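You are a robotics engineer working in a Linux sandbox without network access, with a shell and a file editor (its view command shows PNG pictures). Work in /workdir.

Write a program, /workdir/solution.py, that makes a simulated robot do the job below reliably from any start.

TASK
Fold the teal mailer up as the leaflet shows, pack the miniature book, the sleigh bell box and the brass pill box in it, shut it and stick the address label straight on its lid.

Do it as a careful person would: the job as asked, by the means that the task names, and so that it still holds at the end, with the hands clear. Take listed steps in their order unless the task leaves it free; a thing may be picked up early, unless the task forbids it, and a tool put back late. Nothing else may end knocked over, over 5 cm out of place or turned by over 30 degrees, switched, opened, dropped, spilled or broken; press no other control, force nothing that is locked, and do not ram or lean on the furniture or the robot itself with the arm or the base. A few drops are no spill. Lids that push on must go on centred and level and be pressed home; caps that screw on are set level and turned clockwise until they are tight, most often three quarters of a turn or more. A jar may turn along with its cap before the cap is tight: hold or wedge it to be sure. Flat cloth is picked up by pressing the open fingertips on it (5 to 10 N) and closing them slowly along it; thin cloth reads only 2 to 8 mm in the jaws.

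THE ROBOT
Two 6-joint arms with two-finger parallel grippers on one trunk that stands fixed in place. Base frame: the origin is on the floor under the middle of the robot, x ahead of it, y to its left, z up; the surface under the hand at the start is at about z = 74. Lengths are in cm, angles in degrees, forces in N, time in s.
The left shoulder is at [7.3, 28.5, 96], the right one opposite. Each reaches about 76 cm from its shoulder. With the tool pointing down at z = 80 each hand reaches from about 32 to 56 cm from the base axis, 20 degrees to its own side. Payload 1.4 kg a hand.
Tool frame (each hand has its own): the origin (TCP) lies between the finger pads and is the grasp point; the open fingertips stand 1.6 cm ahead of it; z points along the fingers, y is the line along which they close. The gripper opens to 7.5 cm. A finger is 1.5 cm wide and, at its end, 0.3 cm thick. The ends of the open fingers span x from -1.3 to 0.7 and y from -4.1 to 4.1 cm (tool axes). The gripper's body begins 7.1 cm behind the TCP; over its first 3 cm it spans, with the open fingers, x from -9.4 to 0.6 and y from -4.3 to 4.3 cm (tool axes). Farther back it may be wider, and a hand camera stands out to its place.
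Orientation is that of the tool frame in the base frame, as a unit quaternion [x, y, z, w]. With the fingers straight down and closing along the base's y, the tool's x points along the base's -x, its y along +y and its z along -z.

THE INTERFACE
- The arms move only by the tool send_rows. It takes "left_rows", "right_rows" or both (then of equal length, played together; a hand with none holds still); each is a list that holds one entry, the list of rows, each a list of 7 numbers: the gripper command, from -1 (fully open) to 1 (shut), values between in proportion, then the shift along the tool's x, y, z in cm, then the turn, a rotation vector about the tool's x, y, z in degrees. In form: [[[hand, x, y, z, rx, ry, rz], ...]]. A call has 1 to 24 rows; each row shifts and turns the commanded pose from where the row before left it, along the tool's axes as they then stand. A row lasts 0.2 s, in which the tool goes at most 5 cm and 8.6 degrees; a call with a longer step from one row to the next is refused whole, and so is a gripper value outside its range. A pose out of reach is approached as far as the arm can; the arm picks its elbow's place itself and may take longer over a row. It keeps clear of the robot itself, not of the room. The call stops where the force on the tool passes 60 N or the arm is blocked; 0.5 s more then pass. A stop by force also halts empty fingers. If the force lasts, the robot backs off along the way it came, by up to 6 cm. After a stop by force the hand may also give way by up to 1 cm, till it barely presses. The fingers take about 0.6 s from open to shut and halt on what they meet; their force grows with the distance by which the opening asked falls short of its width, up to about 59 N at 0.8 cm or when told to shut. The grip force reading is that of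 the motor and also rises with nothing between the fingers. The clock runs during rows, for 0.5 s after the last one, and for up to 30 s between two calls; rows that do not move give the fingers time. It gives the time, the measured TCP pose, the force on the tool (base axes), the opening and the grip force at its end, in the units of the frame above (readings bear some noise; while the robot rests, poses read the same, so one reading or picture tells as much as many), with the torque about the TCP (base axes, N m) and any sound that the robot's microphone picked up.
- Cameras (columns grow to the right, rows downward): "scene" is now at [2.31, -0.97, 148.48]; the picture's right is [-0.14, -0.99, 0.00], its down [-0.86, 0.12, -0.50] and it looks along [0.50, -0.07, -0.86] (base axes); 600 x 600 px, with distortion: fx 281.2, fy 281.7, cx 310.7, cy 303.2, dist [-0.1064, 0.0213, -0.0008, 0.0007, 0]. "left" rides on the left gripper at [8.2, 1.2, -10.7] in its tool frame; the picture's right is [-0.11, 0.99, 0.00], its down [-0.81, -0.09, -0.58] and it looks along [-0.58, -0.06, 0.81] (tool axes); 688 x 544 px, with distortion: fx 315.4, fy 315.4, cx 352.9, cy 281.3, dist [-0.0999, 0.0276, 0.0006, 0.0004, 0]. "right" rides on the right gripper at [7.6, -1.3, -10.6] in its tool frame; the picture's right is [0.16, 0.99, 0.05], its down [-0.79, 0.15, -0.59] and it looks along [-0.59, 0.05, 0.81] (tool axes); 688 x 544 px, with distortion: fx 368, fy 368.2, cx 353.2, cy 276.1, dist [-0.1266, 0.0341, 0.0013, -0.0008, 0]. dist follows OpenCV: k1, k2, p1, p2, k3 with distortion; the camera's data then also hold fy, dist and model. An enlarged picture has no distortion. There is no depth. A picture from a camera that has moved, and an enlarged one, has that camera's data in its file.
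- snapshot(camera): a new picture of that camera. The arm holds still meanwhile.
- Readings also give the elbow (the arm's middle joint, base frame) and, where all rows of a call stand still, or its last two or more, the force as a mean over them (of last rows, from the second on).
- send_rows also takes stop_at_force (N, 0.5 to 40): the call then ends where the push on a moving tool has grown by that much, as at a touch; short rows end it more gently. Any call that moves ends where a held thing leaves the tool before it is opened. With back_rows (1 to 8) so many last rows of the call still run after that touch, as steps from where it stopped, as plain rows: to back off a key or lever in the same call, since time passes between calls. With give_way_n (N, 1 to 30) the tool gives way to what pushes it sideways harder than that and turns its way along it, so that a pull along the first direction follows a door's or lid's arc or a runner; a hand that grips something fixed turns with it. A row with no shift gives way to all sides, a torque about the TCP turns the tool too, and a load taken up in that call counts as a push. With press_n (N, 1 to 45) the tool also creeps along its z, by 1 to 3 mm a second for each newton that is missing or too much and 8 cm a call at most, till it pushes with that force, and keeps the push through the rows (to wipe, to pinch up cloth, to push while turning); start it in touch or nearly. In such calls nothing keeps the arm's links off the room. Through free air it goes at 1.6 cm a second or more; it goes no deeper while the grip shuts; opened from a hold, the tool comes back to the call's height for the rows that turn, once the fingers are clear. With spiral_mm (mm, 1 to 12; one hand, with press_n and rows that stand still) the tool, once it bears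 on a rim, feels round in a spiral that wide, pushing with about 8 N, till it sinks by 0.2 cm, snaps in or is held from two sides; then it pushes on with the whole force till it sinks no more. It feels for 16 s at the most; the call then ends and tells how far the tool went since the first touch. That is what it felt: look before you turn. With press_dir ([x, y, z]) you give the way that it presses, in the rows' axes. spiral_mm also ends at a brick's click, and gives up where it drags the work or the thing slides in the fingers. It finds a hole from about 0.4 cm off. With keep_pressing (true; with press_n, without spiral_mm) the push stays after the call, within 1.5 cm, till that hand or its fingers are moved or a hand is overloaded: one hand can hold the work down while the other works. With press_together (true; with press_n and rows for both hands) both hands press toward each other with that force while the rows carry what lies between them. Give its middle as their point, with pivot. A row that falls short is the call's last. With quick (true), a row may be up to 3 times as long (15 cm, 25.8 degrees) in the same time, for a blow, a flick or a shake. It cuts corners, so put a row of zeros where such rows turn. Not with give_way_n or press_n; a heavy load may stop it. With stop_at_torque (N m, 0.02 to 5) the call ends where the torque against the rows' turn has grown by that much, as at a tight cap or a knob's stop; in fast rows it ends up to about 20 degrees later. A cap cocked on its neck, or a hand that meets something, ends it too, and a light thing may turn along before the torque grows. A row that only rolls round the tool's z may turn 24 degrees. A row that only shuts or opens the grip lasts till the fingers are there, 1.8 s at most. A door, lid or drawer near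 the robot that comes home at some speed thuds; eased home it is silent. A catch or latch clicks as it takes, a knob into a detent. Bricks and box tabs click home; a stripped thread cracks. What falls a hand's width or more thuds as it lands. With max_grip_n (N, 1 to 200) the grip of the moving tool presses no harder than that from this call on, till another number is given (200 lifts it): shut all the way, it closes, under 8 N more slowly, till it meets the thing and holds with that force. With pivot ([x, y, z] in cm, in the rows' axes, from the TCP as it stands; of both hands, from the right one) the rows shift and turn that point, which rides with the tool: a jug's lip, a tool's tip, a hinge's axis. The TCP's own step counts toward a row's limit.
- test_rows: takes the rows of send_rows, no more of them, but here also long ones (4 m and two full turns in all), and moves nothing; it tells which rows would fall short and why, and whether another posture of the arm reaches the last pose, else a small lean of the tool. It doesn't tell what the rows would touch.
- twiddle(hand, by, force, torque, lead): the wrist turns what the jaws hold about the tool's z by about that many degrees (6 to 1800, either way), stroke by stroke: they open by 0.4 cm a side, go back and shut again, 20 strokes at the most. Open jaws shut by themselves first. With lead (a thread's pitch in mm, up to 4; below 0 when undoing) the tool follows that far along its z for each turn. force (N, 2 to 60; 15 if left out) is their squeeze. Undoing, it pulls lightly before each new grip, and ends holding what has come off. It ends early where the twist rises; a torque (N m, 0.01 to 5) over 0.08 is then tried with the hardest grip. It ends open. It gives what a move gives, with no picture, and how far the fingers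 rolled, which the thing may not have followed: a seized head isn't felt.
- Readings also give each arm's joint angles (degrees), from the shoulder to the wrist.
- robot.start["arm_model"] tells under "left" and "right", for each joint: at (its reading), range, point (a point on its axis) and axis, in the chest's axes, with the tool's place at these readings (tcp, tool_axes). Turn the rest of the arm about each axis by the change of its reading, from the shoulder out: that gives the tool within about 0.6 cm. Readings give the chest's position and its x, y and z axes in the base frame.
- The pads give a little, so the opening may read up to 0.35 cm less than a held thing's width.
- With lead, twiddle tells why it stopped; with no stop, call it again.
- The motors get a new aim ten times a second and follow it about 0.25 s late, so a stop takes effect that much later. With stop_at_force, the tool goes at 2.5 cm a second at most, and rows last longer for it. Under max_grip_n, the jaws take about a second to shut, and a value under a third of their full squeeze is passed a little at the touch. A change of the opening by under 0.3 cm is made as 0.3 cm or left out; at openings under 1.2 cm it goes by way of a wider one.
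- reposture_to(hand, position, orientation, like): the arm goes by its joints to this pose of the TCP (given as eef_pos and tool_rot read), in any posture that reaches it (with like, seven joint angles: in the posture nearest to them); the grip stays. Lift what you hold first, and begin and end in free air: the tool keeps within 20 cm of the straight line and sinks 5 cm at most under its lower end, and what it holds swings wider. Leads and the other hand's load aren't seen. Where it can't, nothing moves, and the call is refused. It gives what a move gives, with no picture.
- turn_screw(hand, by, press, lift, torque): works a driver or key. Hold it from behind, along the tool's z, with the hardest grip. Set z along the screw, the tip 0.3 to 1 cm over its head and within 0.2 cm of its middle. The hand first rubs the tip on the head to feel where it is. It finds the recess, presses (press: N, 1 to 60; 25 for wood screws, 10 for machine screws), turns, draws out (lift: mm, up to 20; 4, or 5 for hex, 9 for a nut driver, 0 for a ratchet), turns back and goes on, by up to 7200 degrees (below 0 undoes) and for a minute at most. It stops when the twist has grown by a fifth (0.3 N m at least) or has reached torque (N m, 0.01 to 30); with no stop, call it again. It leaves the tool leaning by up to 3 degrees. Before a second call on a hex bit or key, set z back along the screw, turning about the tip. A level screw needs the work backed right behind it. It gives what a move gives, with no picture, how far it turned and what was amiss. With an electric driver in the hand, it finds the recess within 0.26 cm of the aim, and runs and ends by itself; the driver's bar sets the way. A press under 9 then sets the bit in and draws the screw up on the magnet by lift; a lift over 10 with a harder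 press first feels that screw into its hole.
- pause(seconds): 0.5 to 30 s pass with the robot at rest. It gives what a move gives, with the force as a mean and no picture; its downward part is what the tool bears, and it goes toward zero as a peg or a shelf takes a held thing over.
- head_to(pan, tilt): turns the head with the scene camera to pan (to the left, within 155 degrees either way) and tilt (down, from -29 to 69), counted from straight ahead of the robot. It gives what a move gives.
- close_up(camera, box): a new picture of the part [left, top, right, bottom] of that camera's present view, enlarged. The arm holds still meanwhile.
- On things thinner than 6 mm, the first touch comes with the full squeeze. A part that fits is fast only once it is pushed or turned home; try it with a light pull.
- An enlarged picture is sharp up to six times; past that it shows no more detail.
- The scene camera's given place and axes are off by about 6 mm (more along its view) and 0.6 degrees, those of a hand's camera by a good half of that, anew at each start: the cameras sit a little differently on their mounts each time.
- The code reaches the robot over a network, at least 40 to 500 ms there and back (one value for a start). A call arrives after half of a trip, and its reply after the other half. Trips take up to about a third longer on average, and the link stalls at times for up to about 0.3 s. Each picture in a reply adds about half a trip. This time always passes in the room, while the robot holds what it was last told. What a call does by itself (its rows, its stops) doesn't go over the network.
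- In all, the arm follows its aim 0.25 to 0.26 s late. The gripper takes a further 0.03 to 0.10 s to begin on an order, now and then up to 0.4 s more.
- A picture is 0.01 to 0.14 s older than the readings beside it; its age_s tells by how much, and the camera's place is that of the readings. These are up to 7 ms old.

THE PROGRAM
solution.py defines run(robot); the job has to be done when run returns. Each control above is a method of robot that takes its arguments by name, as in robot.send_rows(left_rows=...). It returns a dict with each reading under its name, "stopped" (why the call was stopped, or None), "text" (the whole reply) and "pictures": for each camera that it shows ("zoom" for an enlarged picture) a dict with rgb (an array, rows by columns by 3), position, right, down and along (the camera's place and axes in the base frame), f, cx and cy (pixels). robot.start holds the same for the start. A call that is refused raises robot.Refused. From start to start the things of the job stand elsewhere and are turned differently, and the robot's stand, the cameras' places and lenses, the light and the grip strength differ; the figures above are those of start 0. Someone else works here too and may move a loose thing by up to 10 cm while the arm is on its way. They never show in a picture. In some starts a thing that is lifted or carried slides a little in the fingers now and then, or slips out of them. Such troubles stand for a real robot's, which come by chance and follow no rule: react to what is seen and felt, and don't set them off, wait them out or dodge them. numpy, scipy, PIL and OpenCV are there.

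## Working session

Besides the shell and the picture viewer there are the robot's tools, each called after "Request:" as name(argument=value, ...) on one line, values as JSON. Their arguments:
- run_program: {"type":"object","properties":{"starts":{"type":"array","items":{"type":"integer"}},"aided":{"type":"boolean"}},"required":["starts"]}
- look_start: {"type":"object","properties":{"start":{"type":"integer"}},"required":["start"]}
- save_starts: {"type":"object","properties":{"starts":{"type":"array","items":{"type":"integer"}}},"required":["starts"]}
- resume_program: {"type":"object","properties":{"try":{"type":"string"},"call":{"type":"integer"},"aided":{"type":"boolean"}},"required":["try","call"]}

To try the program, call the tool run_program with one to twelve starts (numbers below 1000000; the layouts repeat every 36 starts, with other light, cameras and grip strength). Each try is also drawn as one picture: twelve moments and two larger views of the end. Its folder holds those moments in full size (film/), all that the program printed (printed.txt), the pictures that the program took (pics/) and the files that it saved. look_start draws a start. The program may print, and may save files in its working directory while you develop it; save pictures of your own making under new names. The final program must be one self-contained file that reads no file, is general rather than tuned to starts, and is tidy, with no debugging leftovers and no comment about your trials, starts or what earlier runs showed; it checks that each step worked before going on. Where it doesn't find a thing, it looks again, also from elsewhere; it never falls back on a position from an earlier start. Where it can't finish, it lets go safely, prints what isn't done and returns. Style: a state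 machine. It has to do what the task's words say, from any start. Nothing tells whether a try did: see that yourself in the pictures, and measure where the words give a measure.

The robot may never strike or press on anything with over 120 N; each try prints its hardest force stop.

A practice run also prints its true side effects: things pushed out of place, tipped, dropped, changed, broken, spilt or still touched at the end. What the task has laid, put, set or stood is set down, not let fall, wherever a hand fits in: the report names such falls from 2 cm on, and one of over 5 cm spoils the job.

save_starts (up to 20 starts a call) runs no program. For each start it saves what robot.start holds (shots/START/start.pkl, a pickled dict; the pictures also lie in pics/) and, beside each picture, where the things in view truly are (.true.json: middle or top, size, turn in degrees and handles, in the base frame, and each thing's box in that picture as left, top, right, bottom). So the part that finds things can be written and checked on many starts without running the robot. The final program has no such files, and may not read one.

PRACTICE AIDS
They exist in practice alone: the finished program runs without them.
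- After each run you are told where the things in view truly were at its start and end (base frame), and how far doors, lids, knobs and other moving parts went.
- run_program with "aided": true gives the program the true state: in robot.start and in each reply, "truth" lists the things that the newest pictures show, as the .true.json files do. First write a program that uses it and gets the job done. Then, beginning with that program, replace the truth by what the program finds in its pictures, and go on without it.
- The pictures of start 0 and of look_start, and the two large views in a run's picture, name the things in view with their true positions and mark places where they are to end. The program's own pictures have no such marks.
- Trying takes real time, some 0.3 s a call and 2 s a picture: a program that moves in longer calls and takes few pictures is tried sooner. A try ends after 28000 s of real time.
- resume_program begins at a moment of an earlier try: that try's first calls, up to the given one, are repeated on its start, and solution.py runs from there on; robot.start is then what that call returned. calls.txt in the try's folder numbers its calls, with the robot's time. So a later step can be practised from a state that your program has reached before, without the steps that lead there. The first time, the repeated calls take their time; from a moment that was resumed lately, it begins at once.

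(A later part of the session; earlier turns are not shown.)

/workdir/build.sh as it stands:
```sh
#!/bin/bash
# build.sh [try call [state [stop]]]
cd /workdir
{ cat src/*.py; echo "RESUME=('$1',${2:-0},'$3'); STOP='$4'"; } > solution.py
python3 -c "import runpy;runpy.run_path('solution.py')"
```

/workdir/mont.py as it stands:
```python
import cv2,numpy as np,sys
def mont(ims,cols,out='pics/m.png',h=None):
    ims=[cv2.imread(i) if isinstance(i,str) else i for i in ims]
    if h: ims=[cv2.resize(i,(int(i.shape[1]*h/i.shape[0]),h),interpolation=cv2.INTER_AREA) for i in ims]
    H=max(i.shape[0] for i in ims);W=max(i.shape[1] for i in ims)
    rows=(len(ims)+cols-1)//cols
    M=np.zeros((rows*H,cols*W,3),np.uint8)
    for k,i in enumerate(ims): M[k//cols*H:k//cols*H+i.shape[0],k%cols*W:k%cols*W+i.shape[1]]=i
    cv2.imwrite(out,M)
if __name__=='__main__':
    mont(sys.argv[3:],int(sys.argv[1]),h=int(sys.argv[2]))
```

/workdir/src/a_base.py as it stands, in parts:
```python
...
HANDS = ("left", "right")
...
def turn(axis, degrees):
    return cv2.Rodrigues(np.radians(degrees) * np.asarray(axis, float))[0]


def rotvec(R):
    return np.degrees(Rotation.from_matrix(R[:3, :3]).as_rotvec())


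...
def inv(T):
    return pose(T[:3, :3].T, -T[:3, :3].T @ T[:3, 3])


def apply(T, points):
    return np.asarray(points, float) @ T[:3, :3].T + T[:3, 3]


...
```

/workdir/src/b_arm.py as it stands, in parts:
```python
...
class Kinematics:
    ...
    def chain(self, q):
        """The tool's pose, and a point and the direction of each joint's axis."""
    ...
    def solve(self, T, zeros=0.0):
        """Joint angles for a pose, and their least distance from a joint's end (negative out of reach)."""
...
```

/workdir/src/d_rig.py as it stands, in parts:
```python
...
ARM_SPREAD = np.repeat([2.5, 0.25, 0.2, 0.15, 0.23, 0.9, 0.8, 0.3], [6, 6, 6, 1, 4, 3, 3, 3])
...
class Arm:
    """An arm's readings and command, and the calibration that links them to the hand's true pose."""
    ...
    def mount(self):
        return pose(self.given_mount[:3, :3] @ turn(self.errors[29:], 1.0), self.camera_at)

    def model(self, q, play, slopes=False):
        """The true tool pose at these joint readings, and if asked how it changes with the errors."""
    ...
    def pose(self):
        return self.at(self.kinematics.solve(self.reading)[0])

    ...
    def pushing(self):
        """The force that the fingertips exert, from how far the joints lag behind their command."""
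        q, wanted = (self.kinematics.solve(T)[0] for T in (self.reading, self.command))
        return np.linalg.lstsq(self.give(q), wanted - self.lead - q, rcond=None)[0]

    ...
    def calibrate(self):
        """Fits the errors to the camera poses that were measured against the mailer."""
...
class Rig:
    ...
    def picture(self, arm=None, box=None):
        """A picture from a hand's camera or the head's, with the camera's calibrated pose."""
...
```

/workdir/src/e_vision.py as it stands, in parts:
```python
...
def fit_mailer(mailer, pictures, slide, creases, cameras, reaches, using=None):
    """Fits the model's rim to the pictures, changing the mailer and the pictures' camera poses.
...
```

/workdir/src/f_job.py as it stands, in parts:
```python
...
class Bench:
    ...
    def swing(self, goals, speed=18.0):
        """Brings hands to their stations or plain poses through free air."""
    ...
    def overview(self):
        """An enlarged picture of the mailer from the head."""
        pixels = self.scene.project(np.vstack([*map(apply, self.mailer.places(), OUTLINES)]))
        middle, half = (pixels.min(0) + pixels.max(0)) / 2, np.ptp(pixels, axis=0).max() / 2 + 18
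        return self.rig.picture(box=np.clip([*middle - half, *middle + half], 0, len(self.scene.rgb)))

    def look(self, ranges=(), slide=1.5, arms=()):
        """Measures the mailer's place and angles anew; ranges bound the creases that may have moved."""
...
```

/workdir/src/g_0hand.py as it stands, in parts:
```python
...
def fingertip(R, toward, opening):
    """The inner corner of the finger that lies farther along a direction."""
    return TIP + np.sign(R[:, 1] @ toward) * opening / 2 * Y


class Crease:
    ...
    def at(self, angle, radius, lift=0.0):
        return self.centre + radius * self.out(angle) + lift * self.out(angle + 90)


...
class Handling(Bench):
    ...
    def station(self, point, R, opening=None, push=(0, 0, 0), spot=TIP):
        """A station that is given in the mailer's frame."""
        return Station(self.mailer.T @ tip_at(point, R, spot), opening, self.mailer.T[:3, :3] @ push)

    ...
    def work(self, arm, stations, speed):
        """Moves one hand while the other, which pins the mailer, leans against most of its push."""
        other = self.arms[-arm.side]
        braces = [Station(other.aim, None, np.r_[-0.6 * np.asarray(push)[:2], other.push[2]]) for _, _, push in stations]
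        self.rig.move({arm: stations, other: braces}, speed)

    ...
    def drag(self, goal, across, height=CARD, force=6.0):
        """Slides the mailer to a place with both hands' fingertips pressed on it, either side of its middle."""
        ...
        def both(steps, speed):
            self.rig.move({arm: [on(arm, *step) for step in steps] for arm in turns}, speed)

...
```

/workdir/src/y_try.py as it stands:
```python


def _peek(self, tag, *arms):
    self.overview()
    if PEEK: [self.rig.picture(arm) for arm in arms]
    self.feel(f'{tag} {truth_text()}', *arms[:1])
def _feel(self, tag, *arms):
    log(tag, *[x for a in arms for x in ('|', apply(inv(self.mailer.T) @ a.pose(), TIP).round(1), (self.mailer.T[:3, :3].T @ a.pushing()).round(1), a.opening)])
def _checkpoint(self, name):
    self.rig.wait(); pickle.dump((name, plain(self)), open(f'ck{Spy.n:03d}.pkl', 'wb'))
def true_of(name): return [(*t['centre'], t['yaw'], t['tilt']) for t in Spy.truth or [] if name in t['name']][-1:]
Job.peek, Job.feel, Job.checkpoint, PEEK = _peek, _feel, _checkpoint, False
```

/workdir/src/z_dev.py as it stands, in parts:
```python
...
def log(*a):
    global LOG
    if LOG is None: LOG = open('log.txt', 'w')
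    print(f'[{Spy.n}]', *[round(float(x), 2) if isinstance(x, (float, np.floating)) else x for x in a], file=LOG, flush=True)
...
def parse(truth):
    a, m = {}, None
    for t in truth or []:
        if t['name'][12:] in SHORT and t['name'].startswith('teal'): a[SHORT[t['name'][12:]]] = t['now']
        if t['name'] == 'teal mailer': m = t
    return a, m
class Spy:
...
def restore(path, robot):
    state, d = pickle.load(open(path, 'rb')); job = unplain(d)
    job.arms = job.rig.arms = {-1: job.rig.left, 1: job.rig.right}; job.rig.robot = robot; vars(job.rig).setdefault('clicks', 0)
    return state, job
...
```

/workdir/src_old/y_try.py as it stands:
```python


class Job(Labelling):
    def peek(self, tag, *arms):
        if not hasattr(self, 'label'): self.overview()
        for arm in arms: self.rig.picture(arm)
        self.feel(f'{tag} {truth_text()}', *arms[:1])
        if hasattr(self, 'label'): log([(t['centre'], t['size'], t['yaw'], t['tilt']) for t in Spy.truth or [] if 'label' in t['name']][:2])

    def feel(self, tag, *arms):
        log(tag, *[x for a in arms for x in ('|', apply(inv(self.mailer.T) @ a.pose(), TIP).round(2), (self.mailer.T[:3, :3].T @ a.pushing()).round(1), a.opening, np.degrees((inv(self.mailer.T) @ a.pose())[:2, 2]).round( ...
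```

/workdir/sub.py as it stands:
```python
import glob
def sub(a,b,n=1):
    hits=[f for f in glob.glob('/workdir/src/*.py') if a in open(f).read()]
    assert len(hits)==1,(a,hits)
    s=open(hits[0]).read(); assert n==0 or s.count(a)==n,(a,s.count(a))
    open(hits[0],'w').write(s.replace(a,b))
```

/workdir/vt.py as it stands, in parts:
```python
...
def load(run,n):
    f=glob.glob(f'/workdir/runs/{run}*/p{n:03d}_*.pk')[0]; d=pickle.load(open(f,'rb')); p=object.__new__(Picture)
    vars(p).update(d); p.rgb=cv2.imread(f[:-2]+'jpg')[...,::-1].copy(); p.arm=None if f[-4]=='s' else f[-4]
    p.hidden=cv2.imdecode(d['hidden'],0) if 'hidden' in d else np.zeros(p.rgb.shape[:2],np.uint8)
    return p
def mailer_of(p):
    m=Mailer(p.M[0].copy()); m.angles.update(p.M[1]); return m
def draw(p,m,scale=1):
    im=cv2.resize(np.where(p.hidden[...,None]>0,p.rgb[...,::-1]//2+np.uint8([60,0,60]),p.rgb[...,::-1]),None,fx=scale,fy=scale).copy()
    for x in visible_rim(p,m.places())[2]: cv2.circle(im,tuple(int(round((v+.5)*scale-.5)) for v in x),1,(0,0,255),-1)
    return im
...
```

View /workdir/pics/m.png

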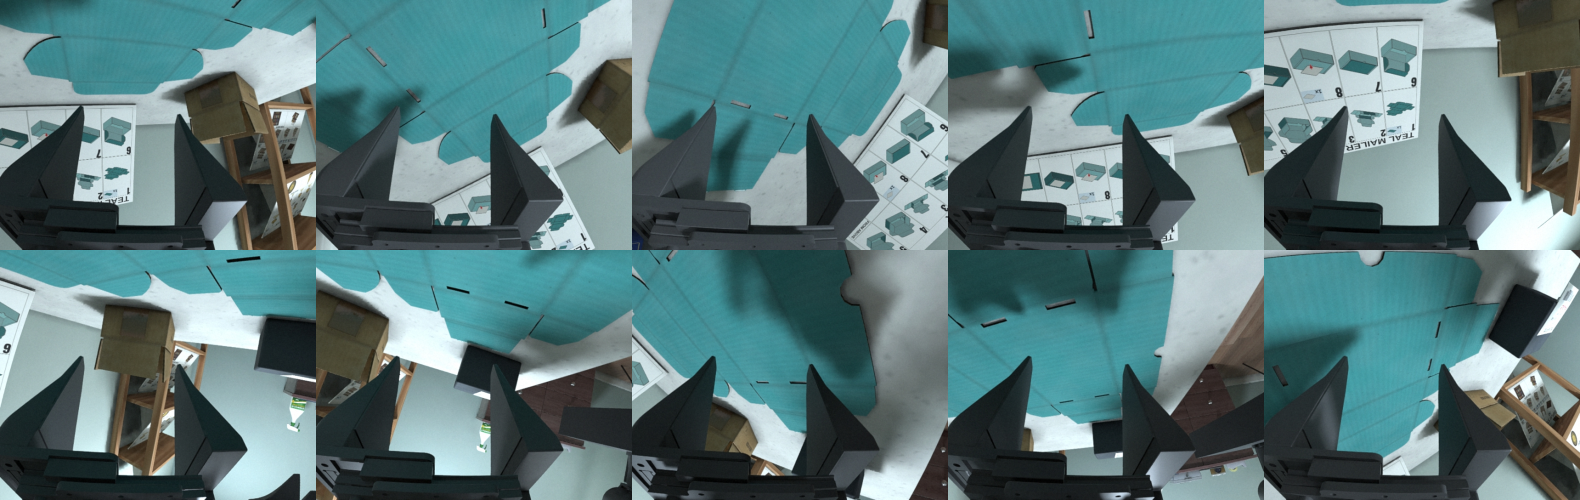

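View /workdir/runs/073_start6/film.png

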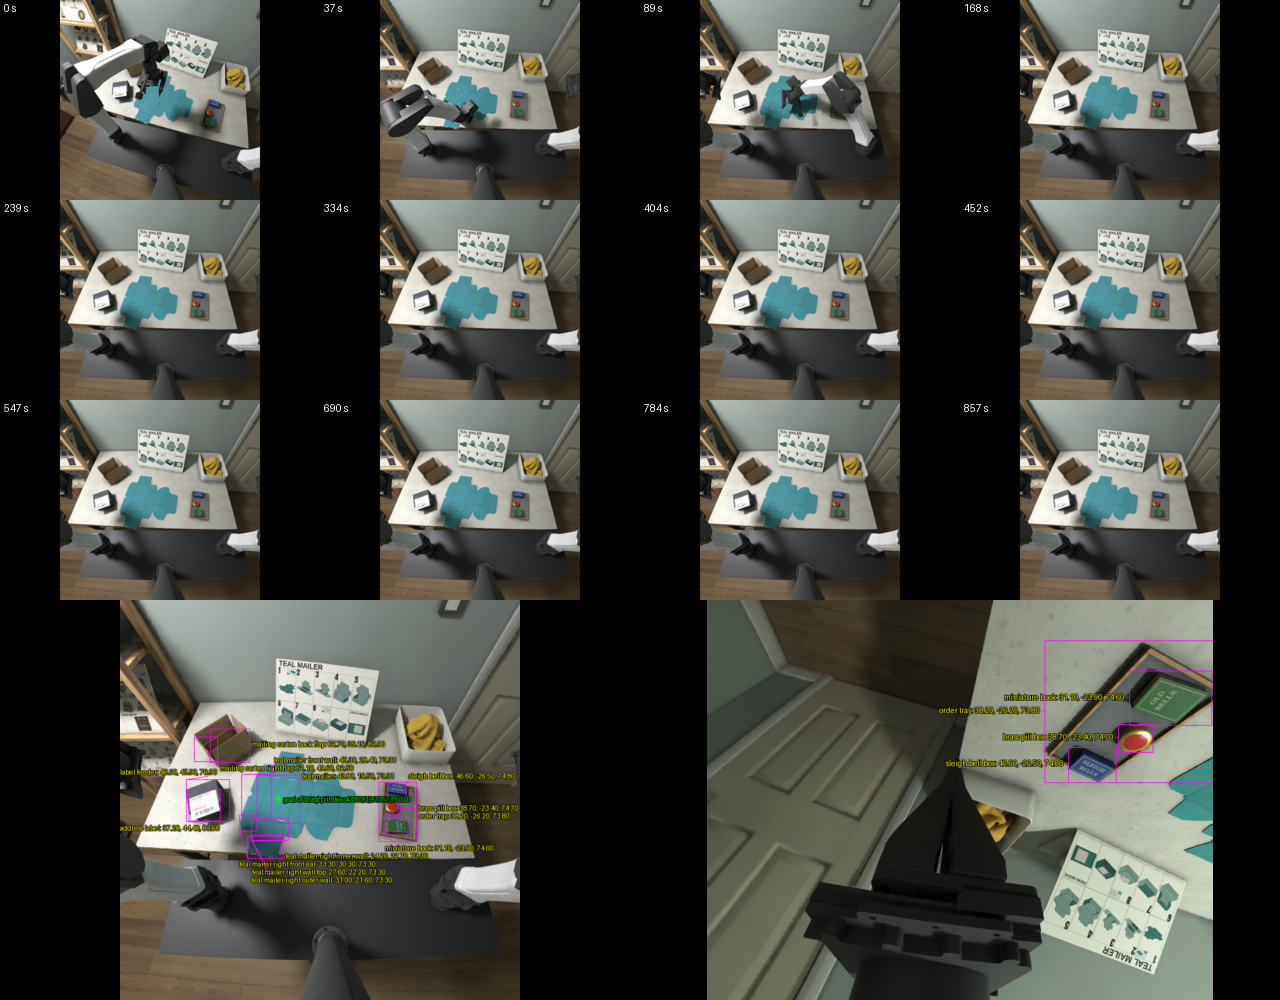

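```bash
cd /workdir && python3 - <<'E'
from sub import sub
sub('''        both([(0, 0), (0, -0.25, force), *((t, -0.25, force, 1) for t in np.linspace(0, 1, 7))], 5)
''','''        both([(0, 0), (0, -0.25, force)], 5)
        self.feel('pressed', *turns)
        for t in np.linspace(0, 1, 7): both([(t, -0.25, force, 1)], 5); self.peek(t); self.feel('drag', *turns)
''')
sub('''        self.look(slide=3)

    def work_place''','''        self.look(slide=3)
        1/0

    def work_place''')
E
./build.sh 073_start6 76 '' ''; cat > e.py <<'E'
from vt import *
out=[]
for n in (49,52):
    p=load('073_start30',n); m=mailer_of(p); out.append(draw(p,m)); T=p.T
    e,k,c=fit_mailer(m,[p],0.,{},[(2.,5.)],(1.5,.8,.4,.2,.2)); out.append(draw(p,m)); print(e.sum(),k.sum(),(p.T-T)[:3,3],rotvec(p.T@inv(T)),np.sqrt(np.diag(c))[3:])
mont(out[2:],2)
E
python3 e.py
```

```text
244.0 220 [-0.06 -0.12 -0.21] [-0.04 -0.29  0.18] [0.03 0.04 0.03 0.07 0.07 0.05]
234.0 206 [ 2.42  0.12 -0.25] [-0.17 -0.03 -0.49] [0.02 0.05 0.04 0.06 0.08 0.06]
```

Request:
resume_program(try="073_start6", call=76, aided=true)

```text
start 6: the program ran to its end; ended at 128 s after 26 calls; force stops 0; side effects: none; picture: runs/074_start6/film.png
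truly, at the start (base frame, cm): teal mailer middle [43.9, 19.7, 73.3], turned 171.0 degrees; miniature book middle [31.1, -23.9, 74.6], turned 177.0 degrees; teal mailer inside top [43.8, 19.3, 73.4], turned 171.0 degrees; sleigh bell box middle [46.6, -26.5, 74.8], turned 81.0 degrees; brass pill box middle [38.7, -23.4, 74.7], turned -108.0 degrees; address label middle [37.2, 44.4, 80.6], turned -67.0 degrees; teal mailer right back ear middle [30.5, 12.8, 73.3], turned to 0.0 degrees (shut 90.0, open 0.0); teal mailer right outer wall middle [31.1, 21.8, 73.3], turned to -0.0 degrees (shut 90.0, open 0.0); teal mailer right wall top middle [27.6, 22.4, 73.3], turned to -0.0 degrees (shut 90.0, open 0.0); teal mailer right inner wall middle [24.3, 22.9, 73.3], turned to 0.0 degrees (shut 90.0, open 0.0); teal mailer right lid wing middle [30.1, 3.7, 73.3], turned to 0.0 degrees (shut 90.0, open 0.0); teal mailer back wall middle [42.4, 10.7, 73.3], turned to -0.0 degrees (shut 90.0, open 0.0); teal mailer right front ear middle [33.4, 30.4, 73.3], turned to -0.0 degrees (shut 90.0, open 0.0); order tray middle [38.2, -26.2, 73.8], turned -101.0 degrees; teal mailer lid middle [41.0, 2.0, 73.3], turned to -0.0 degrees (shut 90.0, open 0.0); teal mailer front wall middle [45.4, 28.6, 73.3], turned to 0.0 degrees (shut 90.0, open 0.0)
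truly, at the end (base frame, cm): teal mailer middle [43.9, 19.7, 73.3], turned 171.0 degrees; miniature book middle [31.1, -23.9, 74.6], turned 177.0 degrees; teal mailer inside top [43.8, 19.3, 73.5], turned 171.0 degrees; sleigh bell box middle [46.6, -26.5, 74.8], turned 81.0 degrees; brass pill box middle [38.7, -23.4, 74.7], turned -108.0 degrees; address label middle [37.2, 44.4, 80.6], turned -67.0 degrees; label feeder middle [40.6, 45.9, 76.9], turned -67.0 degrees; teal mailer right front ear middle [33.4, 30.4, 73.3], turned to 0.0 degrees (shut 90.0, open 0.0); order tray middle [38.2, -26.2, 73.8], turned -101.0 degrees; teal mailer right inner wall middle [24.3, 22.9, 73.3], turned to -0.0 degrees (shut 90.0, open 0.0); teal mailer right wall top middle [27.6, 22.4, 73.3], turned to -0.0 degrees (shut 90.0, open 0.0); mailing carton right flap middle [61.1, 49.6, 82.5], turned to 5.0 degrees (shut -90.0, open 60.0); teal mailer front wall middle [45.4, 28.6, 73.3], turned to 0.0 degrees (shut 90.0, open 0.0); teal mailer right outer wall middle [31.1, 21.8, 73.3], turned to 0.0 degrees (shut 90.0, open 0.0); mailing carton back flap middle [62.7, 39.1, 82.9], turned to 4.0 degrees (shut -90.0, open 60.0)
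truly, parts that move: teal mailer right back ear turns from 90 (shut) to 0 (open) degrees: 0 at the start, 0 to 0 on the way, 0 at the end; teal mailer right outer wall turns from 90 (shut) to 0 (open) degrees: -0 at the start, -0 to -0 on the way, 0 at the end; teal mailer right wall top turns from 90 (shut) to 0 (open) degrees: -0 at the start, -0 to -0 on the way, -0 at the end; teal mailer right inner wall turns from 90 (shut) to 0 (open) degrees: 0 at the start, 0 to 0 on the way, -0 at the end; teal mailer right lid wing turns from 90 (shut) to 0 (open) degrees: 0 at the start, 0 to 0 on the way, 0 at the end; teal mailer back wall turns from 90 (shut) to 0 (open) degrees: -0 at the start, -0 to -0 on the way, -0 at the end; teal mailer right front ear turns from 90 (shut) to 0 (open) degrees: -0 at the start, -0 to -0 on the way, 0 at the end; teal mailer lid turns from 90 (shut) to 0 (open) degrees: -0 at the start, -0 to -0 on the way, 0 at the end
```

```bash
cd /workdir && ./lg 26 150
```

```text
13:21:55
runs/074_start6
[82] 0.0  @43.9,19.7,171
[82] drag | [-0.8 -7.8  0.4] [ 1.4  0.8 -9. ] 0.0 | [1.  8.2 0.3] [-2.  -0.1 -7.6] 0.0
[84] 0.16666666666666666  @43.9,19.7,171
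[84] drag | [-0.5 -7.7  0.4] [ 3.9  0.4 -5.8] 0.0 | [1.  8.2 0.3] [-2.6  0.5 -7.2] 0.0
[86] 0.3333333333333333  @43.9,19.7,171
[86] drag | [ 0.6 -7.2  0.4] [ 3.7  0.6 -6.2] 0.0 | [0.9 8.3 0.4] [-3.   1.  -6.7] 0.0
[88] 0.5  @43.9,19.7,171
[88] drag | [ 1.6 -6.7  0.4] [ 3.7  1.3 -5.5] 0.0 | [0.3 8.6 0.4] [-2.9  1.3 -6.3] 0.0
[90] 0.6666666666666666  @43.9,19.7,171
[90] drag | [ 2.8 -6.1  0.4] [ 3.7  1.6 -5.6] 0.0 | [0.1 8.7 0.4] [-2.9  1.5 -6.1] 0.0
[92] 0.8333333333333333  @43.9,19.7,171
[92] drag | [ 3.8 -5.6  0.4] [ 3.3  2.  -6.1] 0.0 | [-0.6  9.1  0.4] [-2.5  1.2 -6.1] 0.0
[94] 1.0  @43.9,19.7,171
[94] drag | [ 5.  -4.6  0.4] [ 2.8  2.1 -6.8] 0.0 | [-0.8  9.2  0.3] [-2.5  0.9 -6.1] 0.0
[100] LOOK [38.  18.6] -153.0  25/488 | true  @43.9,19.7,171
[102] LOOK [43.9 19.5] 170.6  462/467 | true  @43.9,19.7,171
[102] Traceback (most recent call last):
  File "solution.py", line 2030, in run
    job.run(full(state), full(STOP) or None)
  File "solution.py", line 1940, in run
    passed = states[name].action()
  File "solution.py", line 1237, in place_blank
    self.drag(step, between(self.mailer.T, step, 0.5)[:3, :3].T @ (-8 * Y))
  File "solution.py", line 1212, in drag
    1/0
ZeroDivisionError: division by zero
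```

View /workdir/pics/m.png

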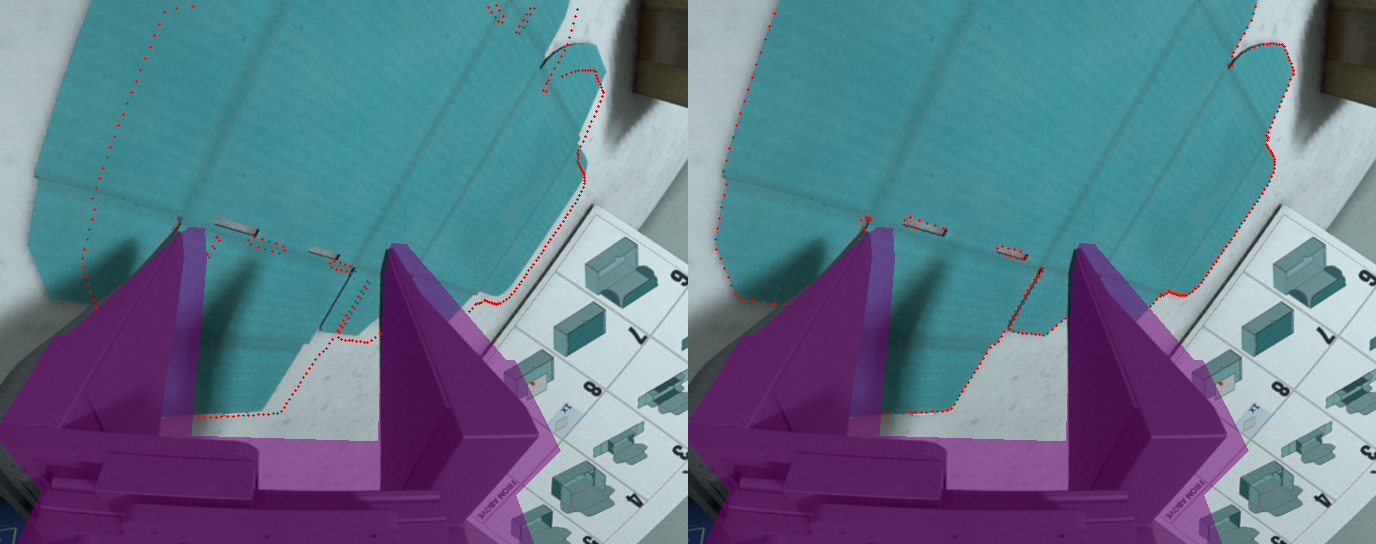

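```bash
cd /workdir && cat > e.py <<'E'
from vt import *
def res(arm):
    for q,play,seen,spread in arm.all:
        cam=arm.model(q,play)@arm.mount(); print(q.round(),round(play,1),np.r_[seen[:3,3]-cam[:3,3],rotvec(seen@inv(cam))])
    print(arm.errors[:6])
_,j=restore('runs/073_start30/ck076.pkl',None); arm=j.rig.right; arm.all=list(arm.sightings)
del arm.sightings[2]; arm.calibrate(); res(arm)
for run,n in (('073_start6',76),('073_start2',75),('073_start15',75)):
    _,j=restore(f'runs/{run}/ck{n:03d}.pkl',None)
    for arm in j.arms.values():
        r=np.array([(seen-arm.model(q,play)@arm.mount())[:3,3] for q,play,seen,_ in arm.sightings]); print(run,arm.name,np.abs(r).max(0),min(s[0][2] for s in arm.sightings).round())
E
python3 e.py; sed -n 44,56p runs/073_start30/calls.txt | tr '\n' ';'; python3 - <<'E'
import pickle,glob
for f in sorted(glob.glob('/workdir/runs/073_start30/p*.pk'))[:40]:
    t=[t['centre'] for t in pickle.load(open(f,'rb'))['truth'] if t['name']=='order tray']
    if t: print(f[-9:-3],t[-1][:2],end=' ')
E
```

```text
[43. 65. 35. 31.  3. 23.] 1.0 [-0.02  0.1   0.1  -0.08  0.03 -0.12]
[40. 67. 32. 54. -2. 63.] -1.0 [-0.17  0.06 -0.04  0.05 -0.05  0.06]
[41. 36. 99. 11. -3. 94.] 1.0 [ 0.66 -0.87 -0.    0.28 -0.11 -0.47]
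[37. 68. 37. 39. 11. 40.] -1.0 [-0.19  0.04  0.05 -0.02  0.08 -0.04]
[ 47.  71.  39.   4. -10.  -8.] 1.0 [-0.14 -0.08  0.13 -0.05  0.04 -0.12]
[ 50.  67.  39.  27. -23. -40.] 1.0 [-0.16 -0.03  0.    0.06  0.02 -0.  ]
[63. 70. 37. 45. 23. -9.] 1.0 [ 0.24  0.24 -0.07 -0.06 -0.02 -0.12]
[ 43.  67.  40.  54. -19. -36.] -1.0 [-0.26  0.1  -0.05 -0.   -0.16  0.11]
[ 42.  56.  66.  27. -26.  40.] -1.0 [ 0.54 -0.39 -0.11  0.09 -0.01 -0.05]
[ 0.01  1.49 -5.71 11.24  0.21 -3.29]
073_start6 left [0.08 0.12 0.13] 68.0
073_start6 right [0.25 0.1  0.17] 32.0
073_start2 left [0.08 0.16 0.09] 71.0
073_start2 right [0.12 0.11 0.13] 85.0
073_start15 left [0.21 0.25 0.19] 32.0
073_start15 right [0.11 0.16 0.16] 30.0
44 56.9 s send_rows;45 58.0 s pause;46 58.1 s snapshot;47 60.5 s send_rows;48 61.6 s pause;49 61.7 s snapshot;50 63.6 s send_rows;51 64.8 s pause;52 64.9 s snapshot;53 67.5 s send_rows;54 68.6 s pause;55 68.7 s snapshot;56 70.9 s send_rows;p005_s [46.4, -25.3] p006_s [46.4, -25.3] p008_s [46.4, -25.3] p041_s [46.4, -25.3] p075_s [46.4, -25.3] p077_s [46.4, -25.3] p086_s [46.3, -26.6] p095_s [46.3, -26.7] p104_s [46.3, -26.9] p106_s [46.3, -26.9] p142_s [46.3, -27.1] 
```

```bash
cd /workdir && cat > e.py <<'E'
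from vt import *
R=[]
for n in range(36):
    s=pickle.load(open(f'shots/{n}/start.pkl','rb'))
    for h in HANDS:
        a=Arm(s,h); k=a.kinematics; q=k.solve(a.reading)[0]; r=np.delete(s[h+'_joint angles'],2)-[0,0,0,0,90,0]
        R.append(np.r_[k.lengths,k.crook,k.wrist,np.abs(k.base),np.abs(q)-np.abs(r)])
        if n in(30,15): print(n,h,R[-1])
R=np.array(R); print(R.mean(0),R.std(0),np.ptp(R,axis=0),sep='\n')
_,j=restore('runs/073_start30/ck076.pkl',None); arm=j.rig.right; print((arm.errors/ARM_SPREAD).round(1)); print([np.sqrt(np.diag(s[3]))[[0,1,2]].max().round(2) for s in arm.sightings])
E
python3 e.py
```

```text
15 left [  2.    26.4   25.23   7.4  -13.77  -4.4   -0.   -16.64   5.99  29.99  95.99   0.03   0.09  -0.03   0.02   0.04  -0.07]
15 right [  1.99  26.4   25.22   7.4  -13.75  -4.39   0.   -16.63   5.99  30.01  95.99   0.03   0.01  -0.05  -0.05   0.05   0.02]
30 left [  2.    26.4   25.22   7.4  -13.77  -4.41  -0.01 -16.63   6.    29.99  96.    -0.01   0.12  -0.09   0.07  -0.04  -0.03]
30 right [  2.    26.4   25.22   7.39 -13.76  -4.4   -0.   -16.63   6.    30.01  96.     0.04  -0.06   0.12  -0.13  -0.02   0.02]
[  2.    26.4   25.22   7.4  -13.76  -4.4    0.   -16.63   6.    30.    96.     0.02   0.01  -0.01   0.01   0.02  -0.  ]
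[0.   0.   0.   0.   0.01 0.   0.   0.   0.01 0.01 0.01 0.05 0.07 0.08 0.07 0.05 0.06]
[0.01 0.01 0.02 0.02 0.04 0.02 0.02 0.02 0.04 0.04 0.05 0.26 0.3  0.34 0.33 0.22 0.29]
[ 0.1  0.3 -2.   4.5  0.  -1.1 -0.6 -0.3 -0.5 -1.  -2.3  0.1 -0.8 -0.4  1.1  0.2  1.1 -0.  -1.2  0.2 -0.7  0.7 -0.   1.1 -0.2 -1.1 -0.1 -0.8  0.  -1.5  0.7 -0.3]
[np.float64(0.08), np.float64(0.04), np.float64(0.05), np.float64(0.05), np.float64(0.09), np.float64(0.11), np.float64(0.05), np.float64(0.04), np.float64(0.05)]
```

```bash
cd /workdir && cat > e.py <<'E'
from vt import *
_,j=restore('runs/073_start30/ck076.pkl',None); arm=j.rig.right
def res(): return np.array([np.r_[(seen-c)[:3,3],rotvec(seen@inv(c))] for q,play,seen,_ in arm.sightings for c in [arm.model(q,play)@arm.mount()]])
arm.errors*=0
print(np.c_[[s[0].round() for s in arm.sightings],[s[2][:3,3].round() for s in arm.sightings],res().round(1)])
def f(x):
    arm.errors[:6]=x[:6]; arm.errors[23:26]=x[6:9]; arm.errors[29:]=x[9:12]; arm.errors[26:29]=x[12:]; return np.r_[res().ravel(),x[9:]*.1]
r=least_squares(f,np.zeros(15)); print(r.x); print(res())
E
python3 e.py
```

```text
[[ 43.   65.   35.   31.    3.   23.   41.    8.   91.   -0.6  -2.    0.5  -6.6   3.1   2. ]
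 [ 40.   67.   32.   54.   -2.   63.   38.   11.   95.   -1.1  -1.6   0.4  -5.5   3.5   3. ]
 [ 41.   36.   99.   11.   -3.   94.   34.   10.   94.    1.   -1.1  -0.7  -5.9   3.1   2.2]
 [ 37.   68.   37.   39.   11.   40.   42.    6.   88.   -1.2  -1.8   0.7  -6.    4.4   2.7]
 [ 47.   71.   39.    4.  -10.   -8.   47.   11.   85.    0.   -2.    0.2  -6.7   2.    1. ]
 [ 50.   67.   39.   27.  -23.  -40.   46.    9.   88.    0.1  -1.8   0.5  -5.8   1.7   1.7]
 [ 63.   70.   37.   45.   23.   -9.   32.    8.   89.    1.1  -1.8   1.7  -7.7   2.3   2.4]
 [ 43.   67.   40.   54.  -19.  -36.   43.   -3.   89.   -0.2  -1.3   1.4  -4.7   3.1   2.9]
 [ 42.   56.   66.   27.  -26.   40.   33.    6.   91.    0.9  -1.4   0.6  -4.8   2.3   2.1]]
[-0.11 -1.42 -5.04 12.55  0.65 -2.44  0.98  0.09 -2.18 -0.03  0.75 -0.57 -0.39  0.35  0.  ]
[[-0.06  0.18  0.04 -0.03  0.07  0.02]
 [-0.41  0.2  -0.08 -0.04 -0.05  0.25]
 [ 0.46 -0.64  0.17 -0.02 -0.07 -0.17]
 [-0.48  0.14  0.07  0.12  0.15  0.23]
 [-0.19 -0.18  0.08 -0.13  0.17 -0.02]
 [-0.04  0.06  0.   -0.01  0.09 -0.1 ]
 [ 0.47  0.19 -0.08  0.03  0.02 -0.14]
 [-0.2   0.36 -0.05  0.16 -0.16  0.01]
 [ 0.45 -0.3  -0.15 -0.12 -0.23 -0.15]]
```

```bash
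cd /workdir && cat > e.py <<'E'
from vt import *
for run,n,s in (('073_start30',76,1),('073_start30',76,-1),('073_start6',76,1),('073_start15',75,-1)):
  _,j=restore(f'runs/{run}/ck{n:03d}.pkl',None); arm=j.arms[s]; c0=arm.camera_at.copy(); o=j.mailer.T[:3,3]
  def res(k): return np.array([np.r_[o+(seen[:3,3]-o)*(1+k/100)-c[:3,3],rotvec(seen@inv(c))] for q,play,seen,_ in arm.sightings for c in [arm.model(q,play)@arm.mount()]])
  for ws,wc in ((10,10),(.01,10),(10,.05),(.01,.05)):
    def f(x):
        arm.errors=x[:32]; arm.camera_at=c0+x[33:]; return np.r_[res(x[32]).ravel(),x[:32]/ARM_SPREAD*.1,x[32]*ws,x[33:]*wc]
    r=least_squares(f,np.zeros(36)); print(run,s,round(r.cost,2),r.x[:6],r.x[32:],np.abs(res(r.x[32])).max(0)[:3])
E
python3 e.py
```

```text
073_start30 1 1.07 [ 0.01  0.32 -4.75 10.85  0.22 -2.71] [ 0.   -0.01  0.   -0.  ] [0.58 0.56 0.15]
073_start30 1 0.72 [-0.03  0.23 -4.38 10.5   0.13 -2.83] [ 4.31 -0.    0.   -0.  ] [0.38 0.35 0.14]
073_start30 1 0.71 [ 0.03  0.59 -5.01 10.88  0.16 -3.07] [ 0.   -0.51  0.07 -0.54] [0.38 0.27 0.09]
073_start30 1 0.65 [-0.01  0.2  -4.44 10.62  0.16 -3.08] [ 3.14 -0.21  0.08 -0.48] [0.4  0.29 0.12]
073_start30 -1 0.29 [-0.32 -0.12  0.28  1.02  0.68 -1.56] [ 0. -0. -0.  0.] [0.13 0.15 0.17]
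073_start30 -1 0.26 [-0.26 -0.3   0.54  0.9   0.7  -1.43] [ 1.18 -0.    0.    0.  ] [0.11 0.11 0.12]
073_start30 -1 0.25 [-0.24 -0.18  0.32  1.05  0.71 -1.5 ] [ 0.   -0.17  0.01  0.03] [0.12 0.09 0.12]
073_start30 -1 0.25 [-0.24 -0.21  0.39  1.    0.72 -1.49] [ 0.35 -0.13  0.01  0.04] [0.12 0.09 0.11]
073_start6 1 0.27 [-0.07  0.2   0.23  2.9  -0.28  0.46] [ 0. -0. -0.  0.] [0.22 0.12 0.17]
073_start6 1 0.23 [-0.11  0.22  0.45  2.67 -0.34  0.39] [ 1.36 -0.   -0.   -0.  ] [0.14 0.09 0.18]
073_start6 1 0.24 [-0.08  0.5   0.1   2.78 -0.34  0.55] [ 0.   -0.16 -0.05 -0.08] [0.16 0.09 0.18]
073_start6 1 0.23 [-0.1   0.37  0.34  2.64 -0.34  0.54] [ 1.17 -0.04 -0.06 -0.04] [0.15 0.1  0.19]
073_start15 -1 0.36 [-0.21 -0.04 -0.25  3.1  -1.55  0.06] [ 0. -0. -0. -0.] [0.19 0.25 0.17]
073_start15 -1 0.31 [-0.17 -0.26  0.19  2.87 -1.52  0.2 ] [ 1.65 -0.    0.   -0.  ] [0.22 0.1  0.13]
073_start15 -1 0.32 [-0.18 -0.13 -0.11  3.08 -1.53  0.14] [ 0.   -0.17 -0.01 -0.12] [0.2  0.13 0.13]
073_start15 -1 0.31 [-0.17 -0.26  0.2   2.87 -1.52  0.15] [ 1.48 -0.04  0.02 -0.09] [0.21 0.1  0.13]
```

```bash
cd /workdir && cat > e.py <<'E'
from vt import *
for run,n,s,tr in (('073_start30',76,1,(46.1,16.1,74.75)),('073_start6',76,1,(43.9,19.7,73.15)),('073_start15',75,-1,(42.3,.6,74.25))):
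  _,j=restore(f'runs/{run}/ck{n:03d}.pkl',None); arm=j.arms[s]; o=j.mailer.T[:3,3]; k=arm.kinematics
  out=[]
  for q,play,seen,_ in arm.sightings:
    T=pose(p=np.array(tr)-o)@seen@inv(arm.mount()); R=k.chain(q)[0]; S_=turn(Z,-q[0])
    out.append(np.r_[q[1:4].round(),(S_@(T-R)[:3,3]).round(1),(S_@rotvec(T@inv(R))).round(1),(k.solve(T)[0]-q).round(1)])
  print(np.array(out))
E
python3 e.py
```

```text
[[ 65.   35.   31.   -1.5  -0.6  -2.3  -2.6   7.2   1.8  -0.3   8.7 -16.2  14.5   0.3  -3.3]
 [ 67.   32.   54.   -2.1  -0.2  -1.6  -1.7   6.6   2.9   0.    7.  -12.6  12.3   0.4  -3.4]
 [ 36.   99.   11.   -0.3  -1.4  -2.3  -2.    6.3   2.3  -1.7   5.   -6.8   8.3  -0.3  -4.5]
 [ 68.   37.   39.   -1.9  -0.2  -1.7  -1.9   7.5   2.5   0.    7.1 -13.2  13.    0.2  -3.2]
 [ 71.   39.    4.   -0.7  -0.9  -2.8  -3.1   6.7   0.8  -0.5   7.7 -14.7  14.2   0.3  -3.4]
 [ 67.   39.   27.   -1.2  -0.9  -2.3  -2.7   5.8   1.4  -0.5   6.6 -11.9  12.4   0.6  -3.5]
 [ 70.   37.   45.   -1.5  -1.5  -1.2  -1.6   8.2   2.   -1.2  12.2 -23.   17.5   0.1  -3.9]
 [ 67.   40.   54.   -1.6  -0.4  -1.   -1.7   5.7   2.7   0.    6.6 -11.7  11.9   0.9  -3.2]
 [ 56.   66.   27.   -0.6  -1.3  -1.8  -2.    5.4   2.2  -1.    6.1 -10.2  11.3   0.3  -4.2]]
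[[ 64.   34.   58.   -0.6  -1.1  -0.9   0.1   3.2  -0.2  -1.1   5.4  -9.3   6.9  -0.4  -0.8]
 [ 63.   42.   72.   -0.5  -1.   -0.5  -0.2   3.   -0.2  -1.1   4.1  -6.7   5.7   0.2  -0.8]
 [ 26.  122.    1.   -0.4  -1.1  -1.   -0.    3.   -0.   -1.7   1.6  -1.7   3.   -0.8  -1.4]
 [ 71.   34.   61.   -0.5  -0.7  -0.5   0.3   3.2  -0.2  -0.8   7.7 -14.5   9.8  -0.5  -0.5]
 [ 64.   35.   32.   -0.4  -0.8  -1.4   0.2   3.2  -0.1  -0.9   4.6  -7.6   6.2  -0.7  -0.4]
 [ 75.   33.   28.   -0.5  -1.1  -1.3   0.    3.5  -0.2  -1.1  10.  -19.1  12.7  -0.6  -0.7]
 [ 70.   32.   44.   -0.8  -1.   -1.4  -0.1   3.2  -0.5  -0.9   3.5  -5.2   5.1  -0.1  -0.5]
 [ 66.   47.   55.   -0.8  -1.3  -0.8   0.1   3.1  -0.3  -1.4   2.2  -2.5   2.9  -0.3  -1.2]
 [ 71.   35.   73.   -0.4  -0.9  -0.4  -0.4   3.1  -0.5  -0.9   7.3 -13.4   9.3   0.4  -0.4]
 [ 44.   93.   13.   -0.3  -1.1  -1.   -0.2   3.1  -0.2  -1.3   2.2  -2.7   4.1  -0.3  -1.2]]
[[ 61.   34.   74.   -0.4   0.5  -0.6   2.    2.6  -0.1  -0.1   4.7  -7.8   5.7  -1.9   0.4]
 [ 46.   72.   61.   -0.2   0.6  -0.5   2.2   2.5  -0.4  -0.1   2.5  -3.3   3.3  -2.1   0.4]
 [ 17.  131.    3.   -0.    0.4  -1.    2.    2.5   0.4  -0.2   2.   -1.9   2.4  -2.    0.4]
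 [ 70.   32.   69.   -0.6   0.3  -0.5   1.7   2.8   0.   -0.2   5.4  -9.5   6.8  -1.7   0. ]
 [ 65.   35.   44.   -0.4   0.3  -1.    1.9   2.9   0.8  -0.3   4.8  -8.2   6.2  -2.2   0.1]
 [ 69.   39.   46.   -0.3   0.7  -0.8   2.3   3.2   0.4   0.1   7.2 -13.4   9.6  -2.2   0.7]
 [ 63.   38.   70.   -0.4   0.8  -0.7   2.4   2.8   0.1   0.1   5.   -8.6   6.5  -2.3   0.4]
 [ 36.  106.   23.   -0.5   1.   -0.5   2.    2.9   0.2   0.7   2.   -1.5   2.1  -1.9   1. ]
 [ 54.   68.   64.    0.    0.3  -0.1   2.3   2.2  -0.5  -0.4   2.8  -4.5   3.9  -2.3  -0.2]
 [ 35.  106.   19.    0.1   0.3  -0.8   2.2   2.5   0.2  -0.3   2.1  -2.9   3.4  -2.3   0.3]]
```

```bash
cd /workdir && python3 - <<'E'
from sub import sub
sub('''        self.feel('pressed', *turns)
        for t in np.linspace(0, 1, 7): both([(t, -0.25, force, 1)], 5); self.peek(t); self.feel('drag', *turns)
''','''        both([(t, -0.25, force, 1) for t in np.linspace(0, 1, 7)], 5)
        self.feel('drag', *turns)
''')
sub('''        1/0
''','')
E
cat >> src/y_try.py <<'E'
def _pb(self):
    for d, f in (((0, -4, 0), 6), ((-2.5, 0, 0), 6), ((5, 0, 0), 6), ((0, -4, 0), 14)):
        self.drag(pose(p=d) @ self.mailer.T, self.mailer.T[:3, :3].T @ (-8 * Y), force=f)
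    1/0
Job.place_blank = _pb
E
./build.sh 073_start6 76 '' ''
```

```text
(no output)
```

Request:
resume_program(try="073_start6", call=76, aided=true)

```text
start 6: the program ran to its end; ended at 189 s after 41 calls; force stops 0; side effects: none; picture: runs/075_start6/film.png
truly, at the start (base frame, cm): teal mailer middle [43.9, 19.7, 73.3], turned 171.0 degrees; miniature book middle [31.1, -23.9, 74.6], turned 177.0 degrees; teal mailer inside top [43.8, 19.3, 73.4], turned 171.0 degrees; sleigh bell box middle [46.6, -26.5, 74.8], turned 81.0 degrees; brass pill box middle [38.7, -23.4, 74.7], turned -108.0 degrees; address label middle [37.2, 44.4, 80.6], turned -67.0 degrees; teal mailer right back ear middle [30.5, 12.8, 73.3], turned to 0.0 degrees (shut 90.0, open 0.0); teal mailer right outer wall middle [31.1, 21.8, 73.3], turned to -0.0 degrees (shut 90.0, open 0.0); teal mailer right wall top middle [27.6, 22.4, 73.3], turned to -0.0 degrees (shut 90.0, open 0.0); teal mailer right inner wall middle [24.3, 22.9, 73.3], turned to 0.0 degrees (shut 90.0, open 0.0); teal mailer right lid wing middle [30.1, 3.7, 73.3], turned to 0.0 degrees (shut 90.0, open 0.0); teal mailer back wall middle [42.4, 10.7, 73.3], turned to -0.0 degrees (shut 90.0, open 0.0); teal mailer right front ear middle [33.4, 30.4, 73.3], turned to -0.0 degrees (shut 90.0, open 0.0); order tray middle [38.2, -26.2, 73.8], turned -101.0 degrees; teal mailer lid middle [41.0, 2.0, 73.3], turned to -0.0 degrees (shut 90.0, open 0.0); teal mailer front wall middle [45.4, 28.6, 73.3], turned to 0.0 degrees (shut 90.0, open 0.0)
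truly, at the end (base frame, cm): teal mailer middle [43.9, 19.6, 73.3], turned 171.0 degrees; miniature book middle [31.1, -23.9, 74.6], turned 177.0 degrees; teal mailer inside top [43.9, 19.2, 73.5], turned 171.0 degrees; sleigh bell box middle [46.6, -26.5, 74.8], turned 81.0 degrees; brass pill box middle [38.7, -23.4, 74.7], turned -108.0 degrees; address label middle [37.2, 44.4, 80.6], turned -67.0 degrees; label feeder middle [40.6, 45.9, 76.9], turned -67.0 degrees; teal mailer right front ear middle [33.4, 30.4, 73.3], turned to 0.0 degrees (shut 90.0, open 0.0); order tray middle [38.2, -26.2, 73.8], turned -101.0 degrees; teal mailer right inner wall middle [24.3, 22.9, 73.3], turned to -0.0 degrees (shut 90.0, open 0.0); teal mailer right wall top middle [27.7, 22.3, 73.3], turned to -0.0 degrees (shut 90.0, open 0.0); mailing carton right flap middle [61.1, 49.6, 82.5], turned to 5.0 degrees (shut -90.0, open 60.0); teal mailer front wall middle [45.4, 28.5, 73.3], turned to 0.0 degrees (shut 90.0, open 0.0); teal mailer right outer wall middle [31.1, 21.8, 73.3], turned to 0.0 degrees (shut 90.0, open 0.0); mailing carton back flap middle [62.7, 39.1, 82.9], turned to 4.0 degrees (shut -90.0, open 60.0)
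truly, parts that move: teal mailer right back ear turns from 90 (shut) to 0 (open) degrees: 0 at the start, 0 to 0 on the way, 0 at the end; teal mailer right outer wall turns from 90 (shut) to 0 (open) degrees: -0 at the start, -0 to -0 on the way, 0 at the end; teal mailer right wall top turns from 90 (shut) to 0 (open) degrees: -0 at the start, -0 to -0 on the way, -0 at the end; teal mailer right inner wall turns from 90 (shut) to 0 (open) degrees: 0 at the start, 0 to 0 on the way, -0 at the end; teal mailer right lid wing turns from 90 (shut) to 0 (open) degrees: 0 at the start, 0 to 0 on the way, 0 at the end; teal mailer back wall turns from 90 (shut) to 0 (open) degrees: -0 at the start, -0 to -0 on the way, -0 at the end; teal mailer right front ear turns from 90 (shut) to 0 (open) degrees: -0 at the start, -0 to -0 on the way, 0 at the end; teal mailer lid turns from 90 (shut) to 0 (open) degrees: -0 at the start, -0 to -0 on the way, 0 at the end
```

```bash
cd /workdir && ./lg 26 150 | grep -E "drag|LOOK"
```

```text
[80] drag | [ 0.5 -5.7  0.4] [-2.   4.8 -9.8] 0.0 | [-1.6 10.7  0.3] [-0.6  4.1 -4.8] 0.0
[86] LOOK [43.9 19.5] 170.6  461/468 | true  @43.9,19.6,171
[90] drag | [ 2.8 -7.4  0.4] [ 3.1  0.1 -5.1] 0.0 | [0.3 7.9 0.4] [ 3.5  1.4 -4.9] 0.0
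[96] LOOK [43.9 19.5] 170.6  458/467 | true  @43.9,19.6,171
[100] drag | [-2.9 -8.3  0.4] [ -4.4  -0.4 -10.7] 0.0 | [-4.7  6.8  0.2] [-4.5 -1.  -8.2] 0.0
[107] LOOK [44.  19.5] 170.6  459/469 | true  @43.9,19.6,171
[111] drag | [ 0.6 -5.7  0.4] [ -2.6   7.1 -18. ] 0.0 | [-1.4 10.9 -0.1] [ -0.7   7.  -11.5] 0.0
[117] LOOK [44.  19.5] 170.6  460/468 | true  @43.9,19.6,171
```

```bash
cd /workdir && head -12 src/y_try.py > /tmp/y0.py && cp /tmp/y0.py y0.py && cp y0.py src/y_try.py && cat >> src/y_try.py <<'E'
def _pry(self, arm, crease, length, leaning, force, angle):
    low = crease.centre * [1, 1, 0] - 0.1 * Z
    def edge(out, up, inward=0.0, down=0.0):
        return self.station(low + out * crease.flat + up * Z, R, 3.0, -inward * crease.flat - down * Z, spot)
    def lifted(a, out, share):
        push = share * (min(3, 0.2 * a) * crease.out(a + 90) - thrust * crease.out(a))
        return self.station(crease.at(a, out, -0.12), R, 3.0, push, spot)
    def show(t):
        self.overview(); log(t, parse(Spy.truth)[0].get('front'), apply(inv(self.mailer.T) @ arm.pose(), spot)[1:], (self.mailer.T[:3, :3].T @ arm.pushing()).round(1))
    for lean, thrust in ((0, 10), (14, 10), (4, 6)):
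        R = leaning(lean); log('---', lean, thrust)
        spot, radius = fingertip(R, crease.flat, 3.0), length - 0.1 * thrust
        self.swing({arm: edge(length + 1.0, 4.0)})
        self.work(arm, [edge(length + 0.7, 0.4), edge(length + 0.6, 0, 0, 1)], 3)
        self.work(arm, [edge(length, 0, 1, 1), edge(length - 0.1, 0, 3, 2), *(edge(radius, 0, thrust, down) for down in np.linspace(1.5 + 0.15 * thrust, 0, 8))], 3)
        show(0); self.rig.picture(arm)
        for a in (2, 4, 6, 8, 8, 10, 12, 14, 14):
            self.work(arm, [lifted(a, radius, 1)], 0.8); show(a)
            if a == 6: self.rig.picture(arm)
            if arm.pushing()[0] < 2: break
        self.work(arm, [lifted(5, length, 0.3), lifted(5, length + 1.5, 0)], 3)
    1/0
Job.pry = _pry
E
./build.sh 073_start2 95 '' ''
```

```text
(no output)
```

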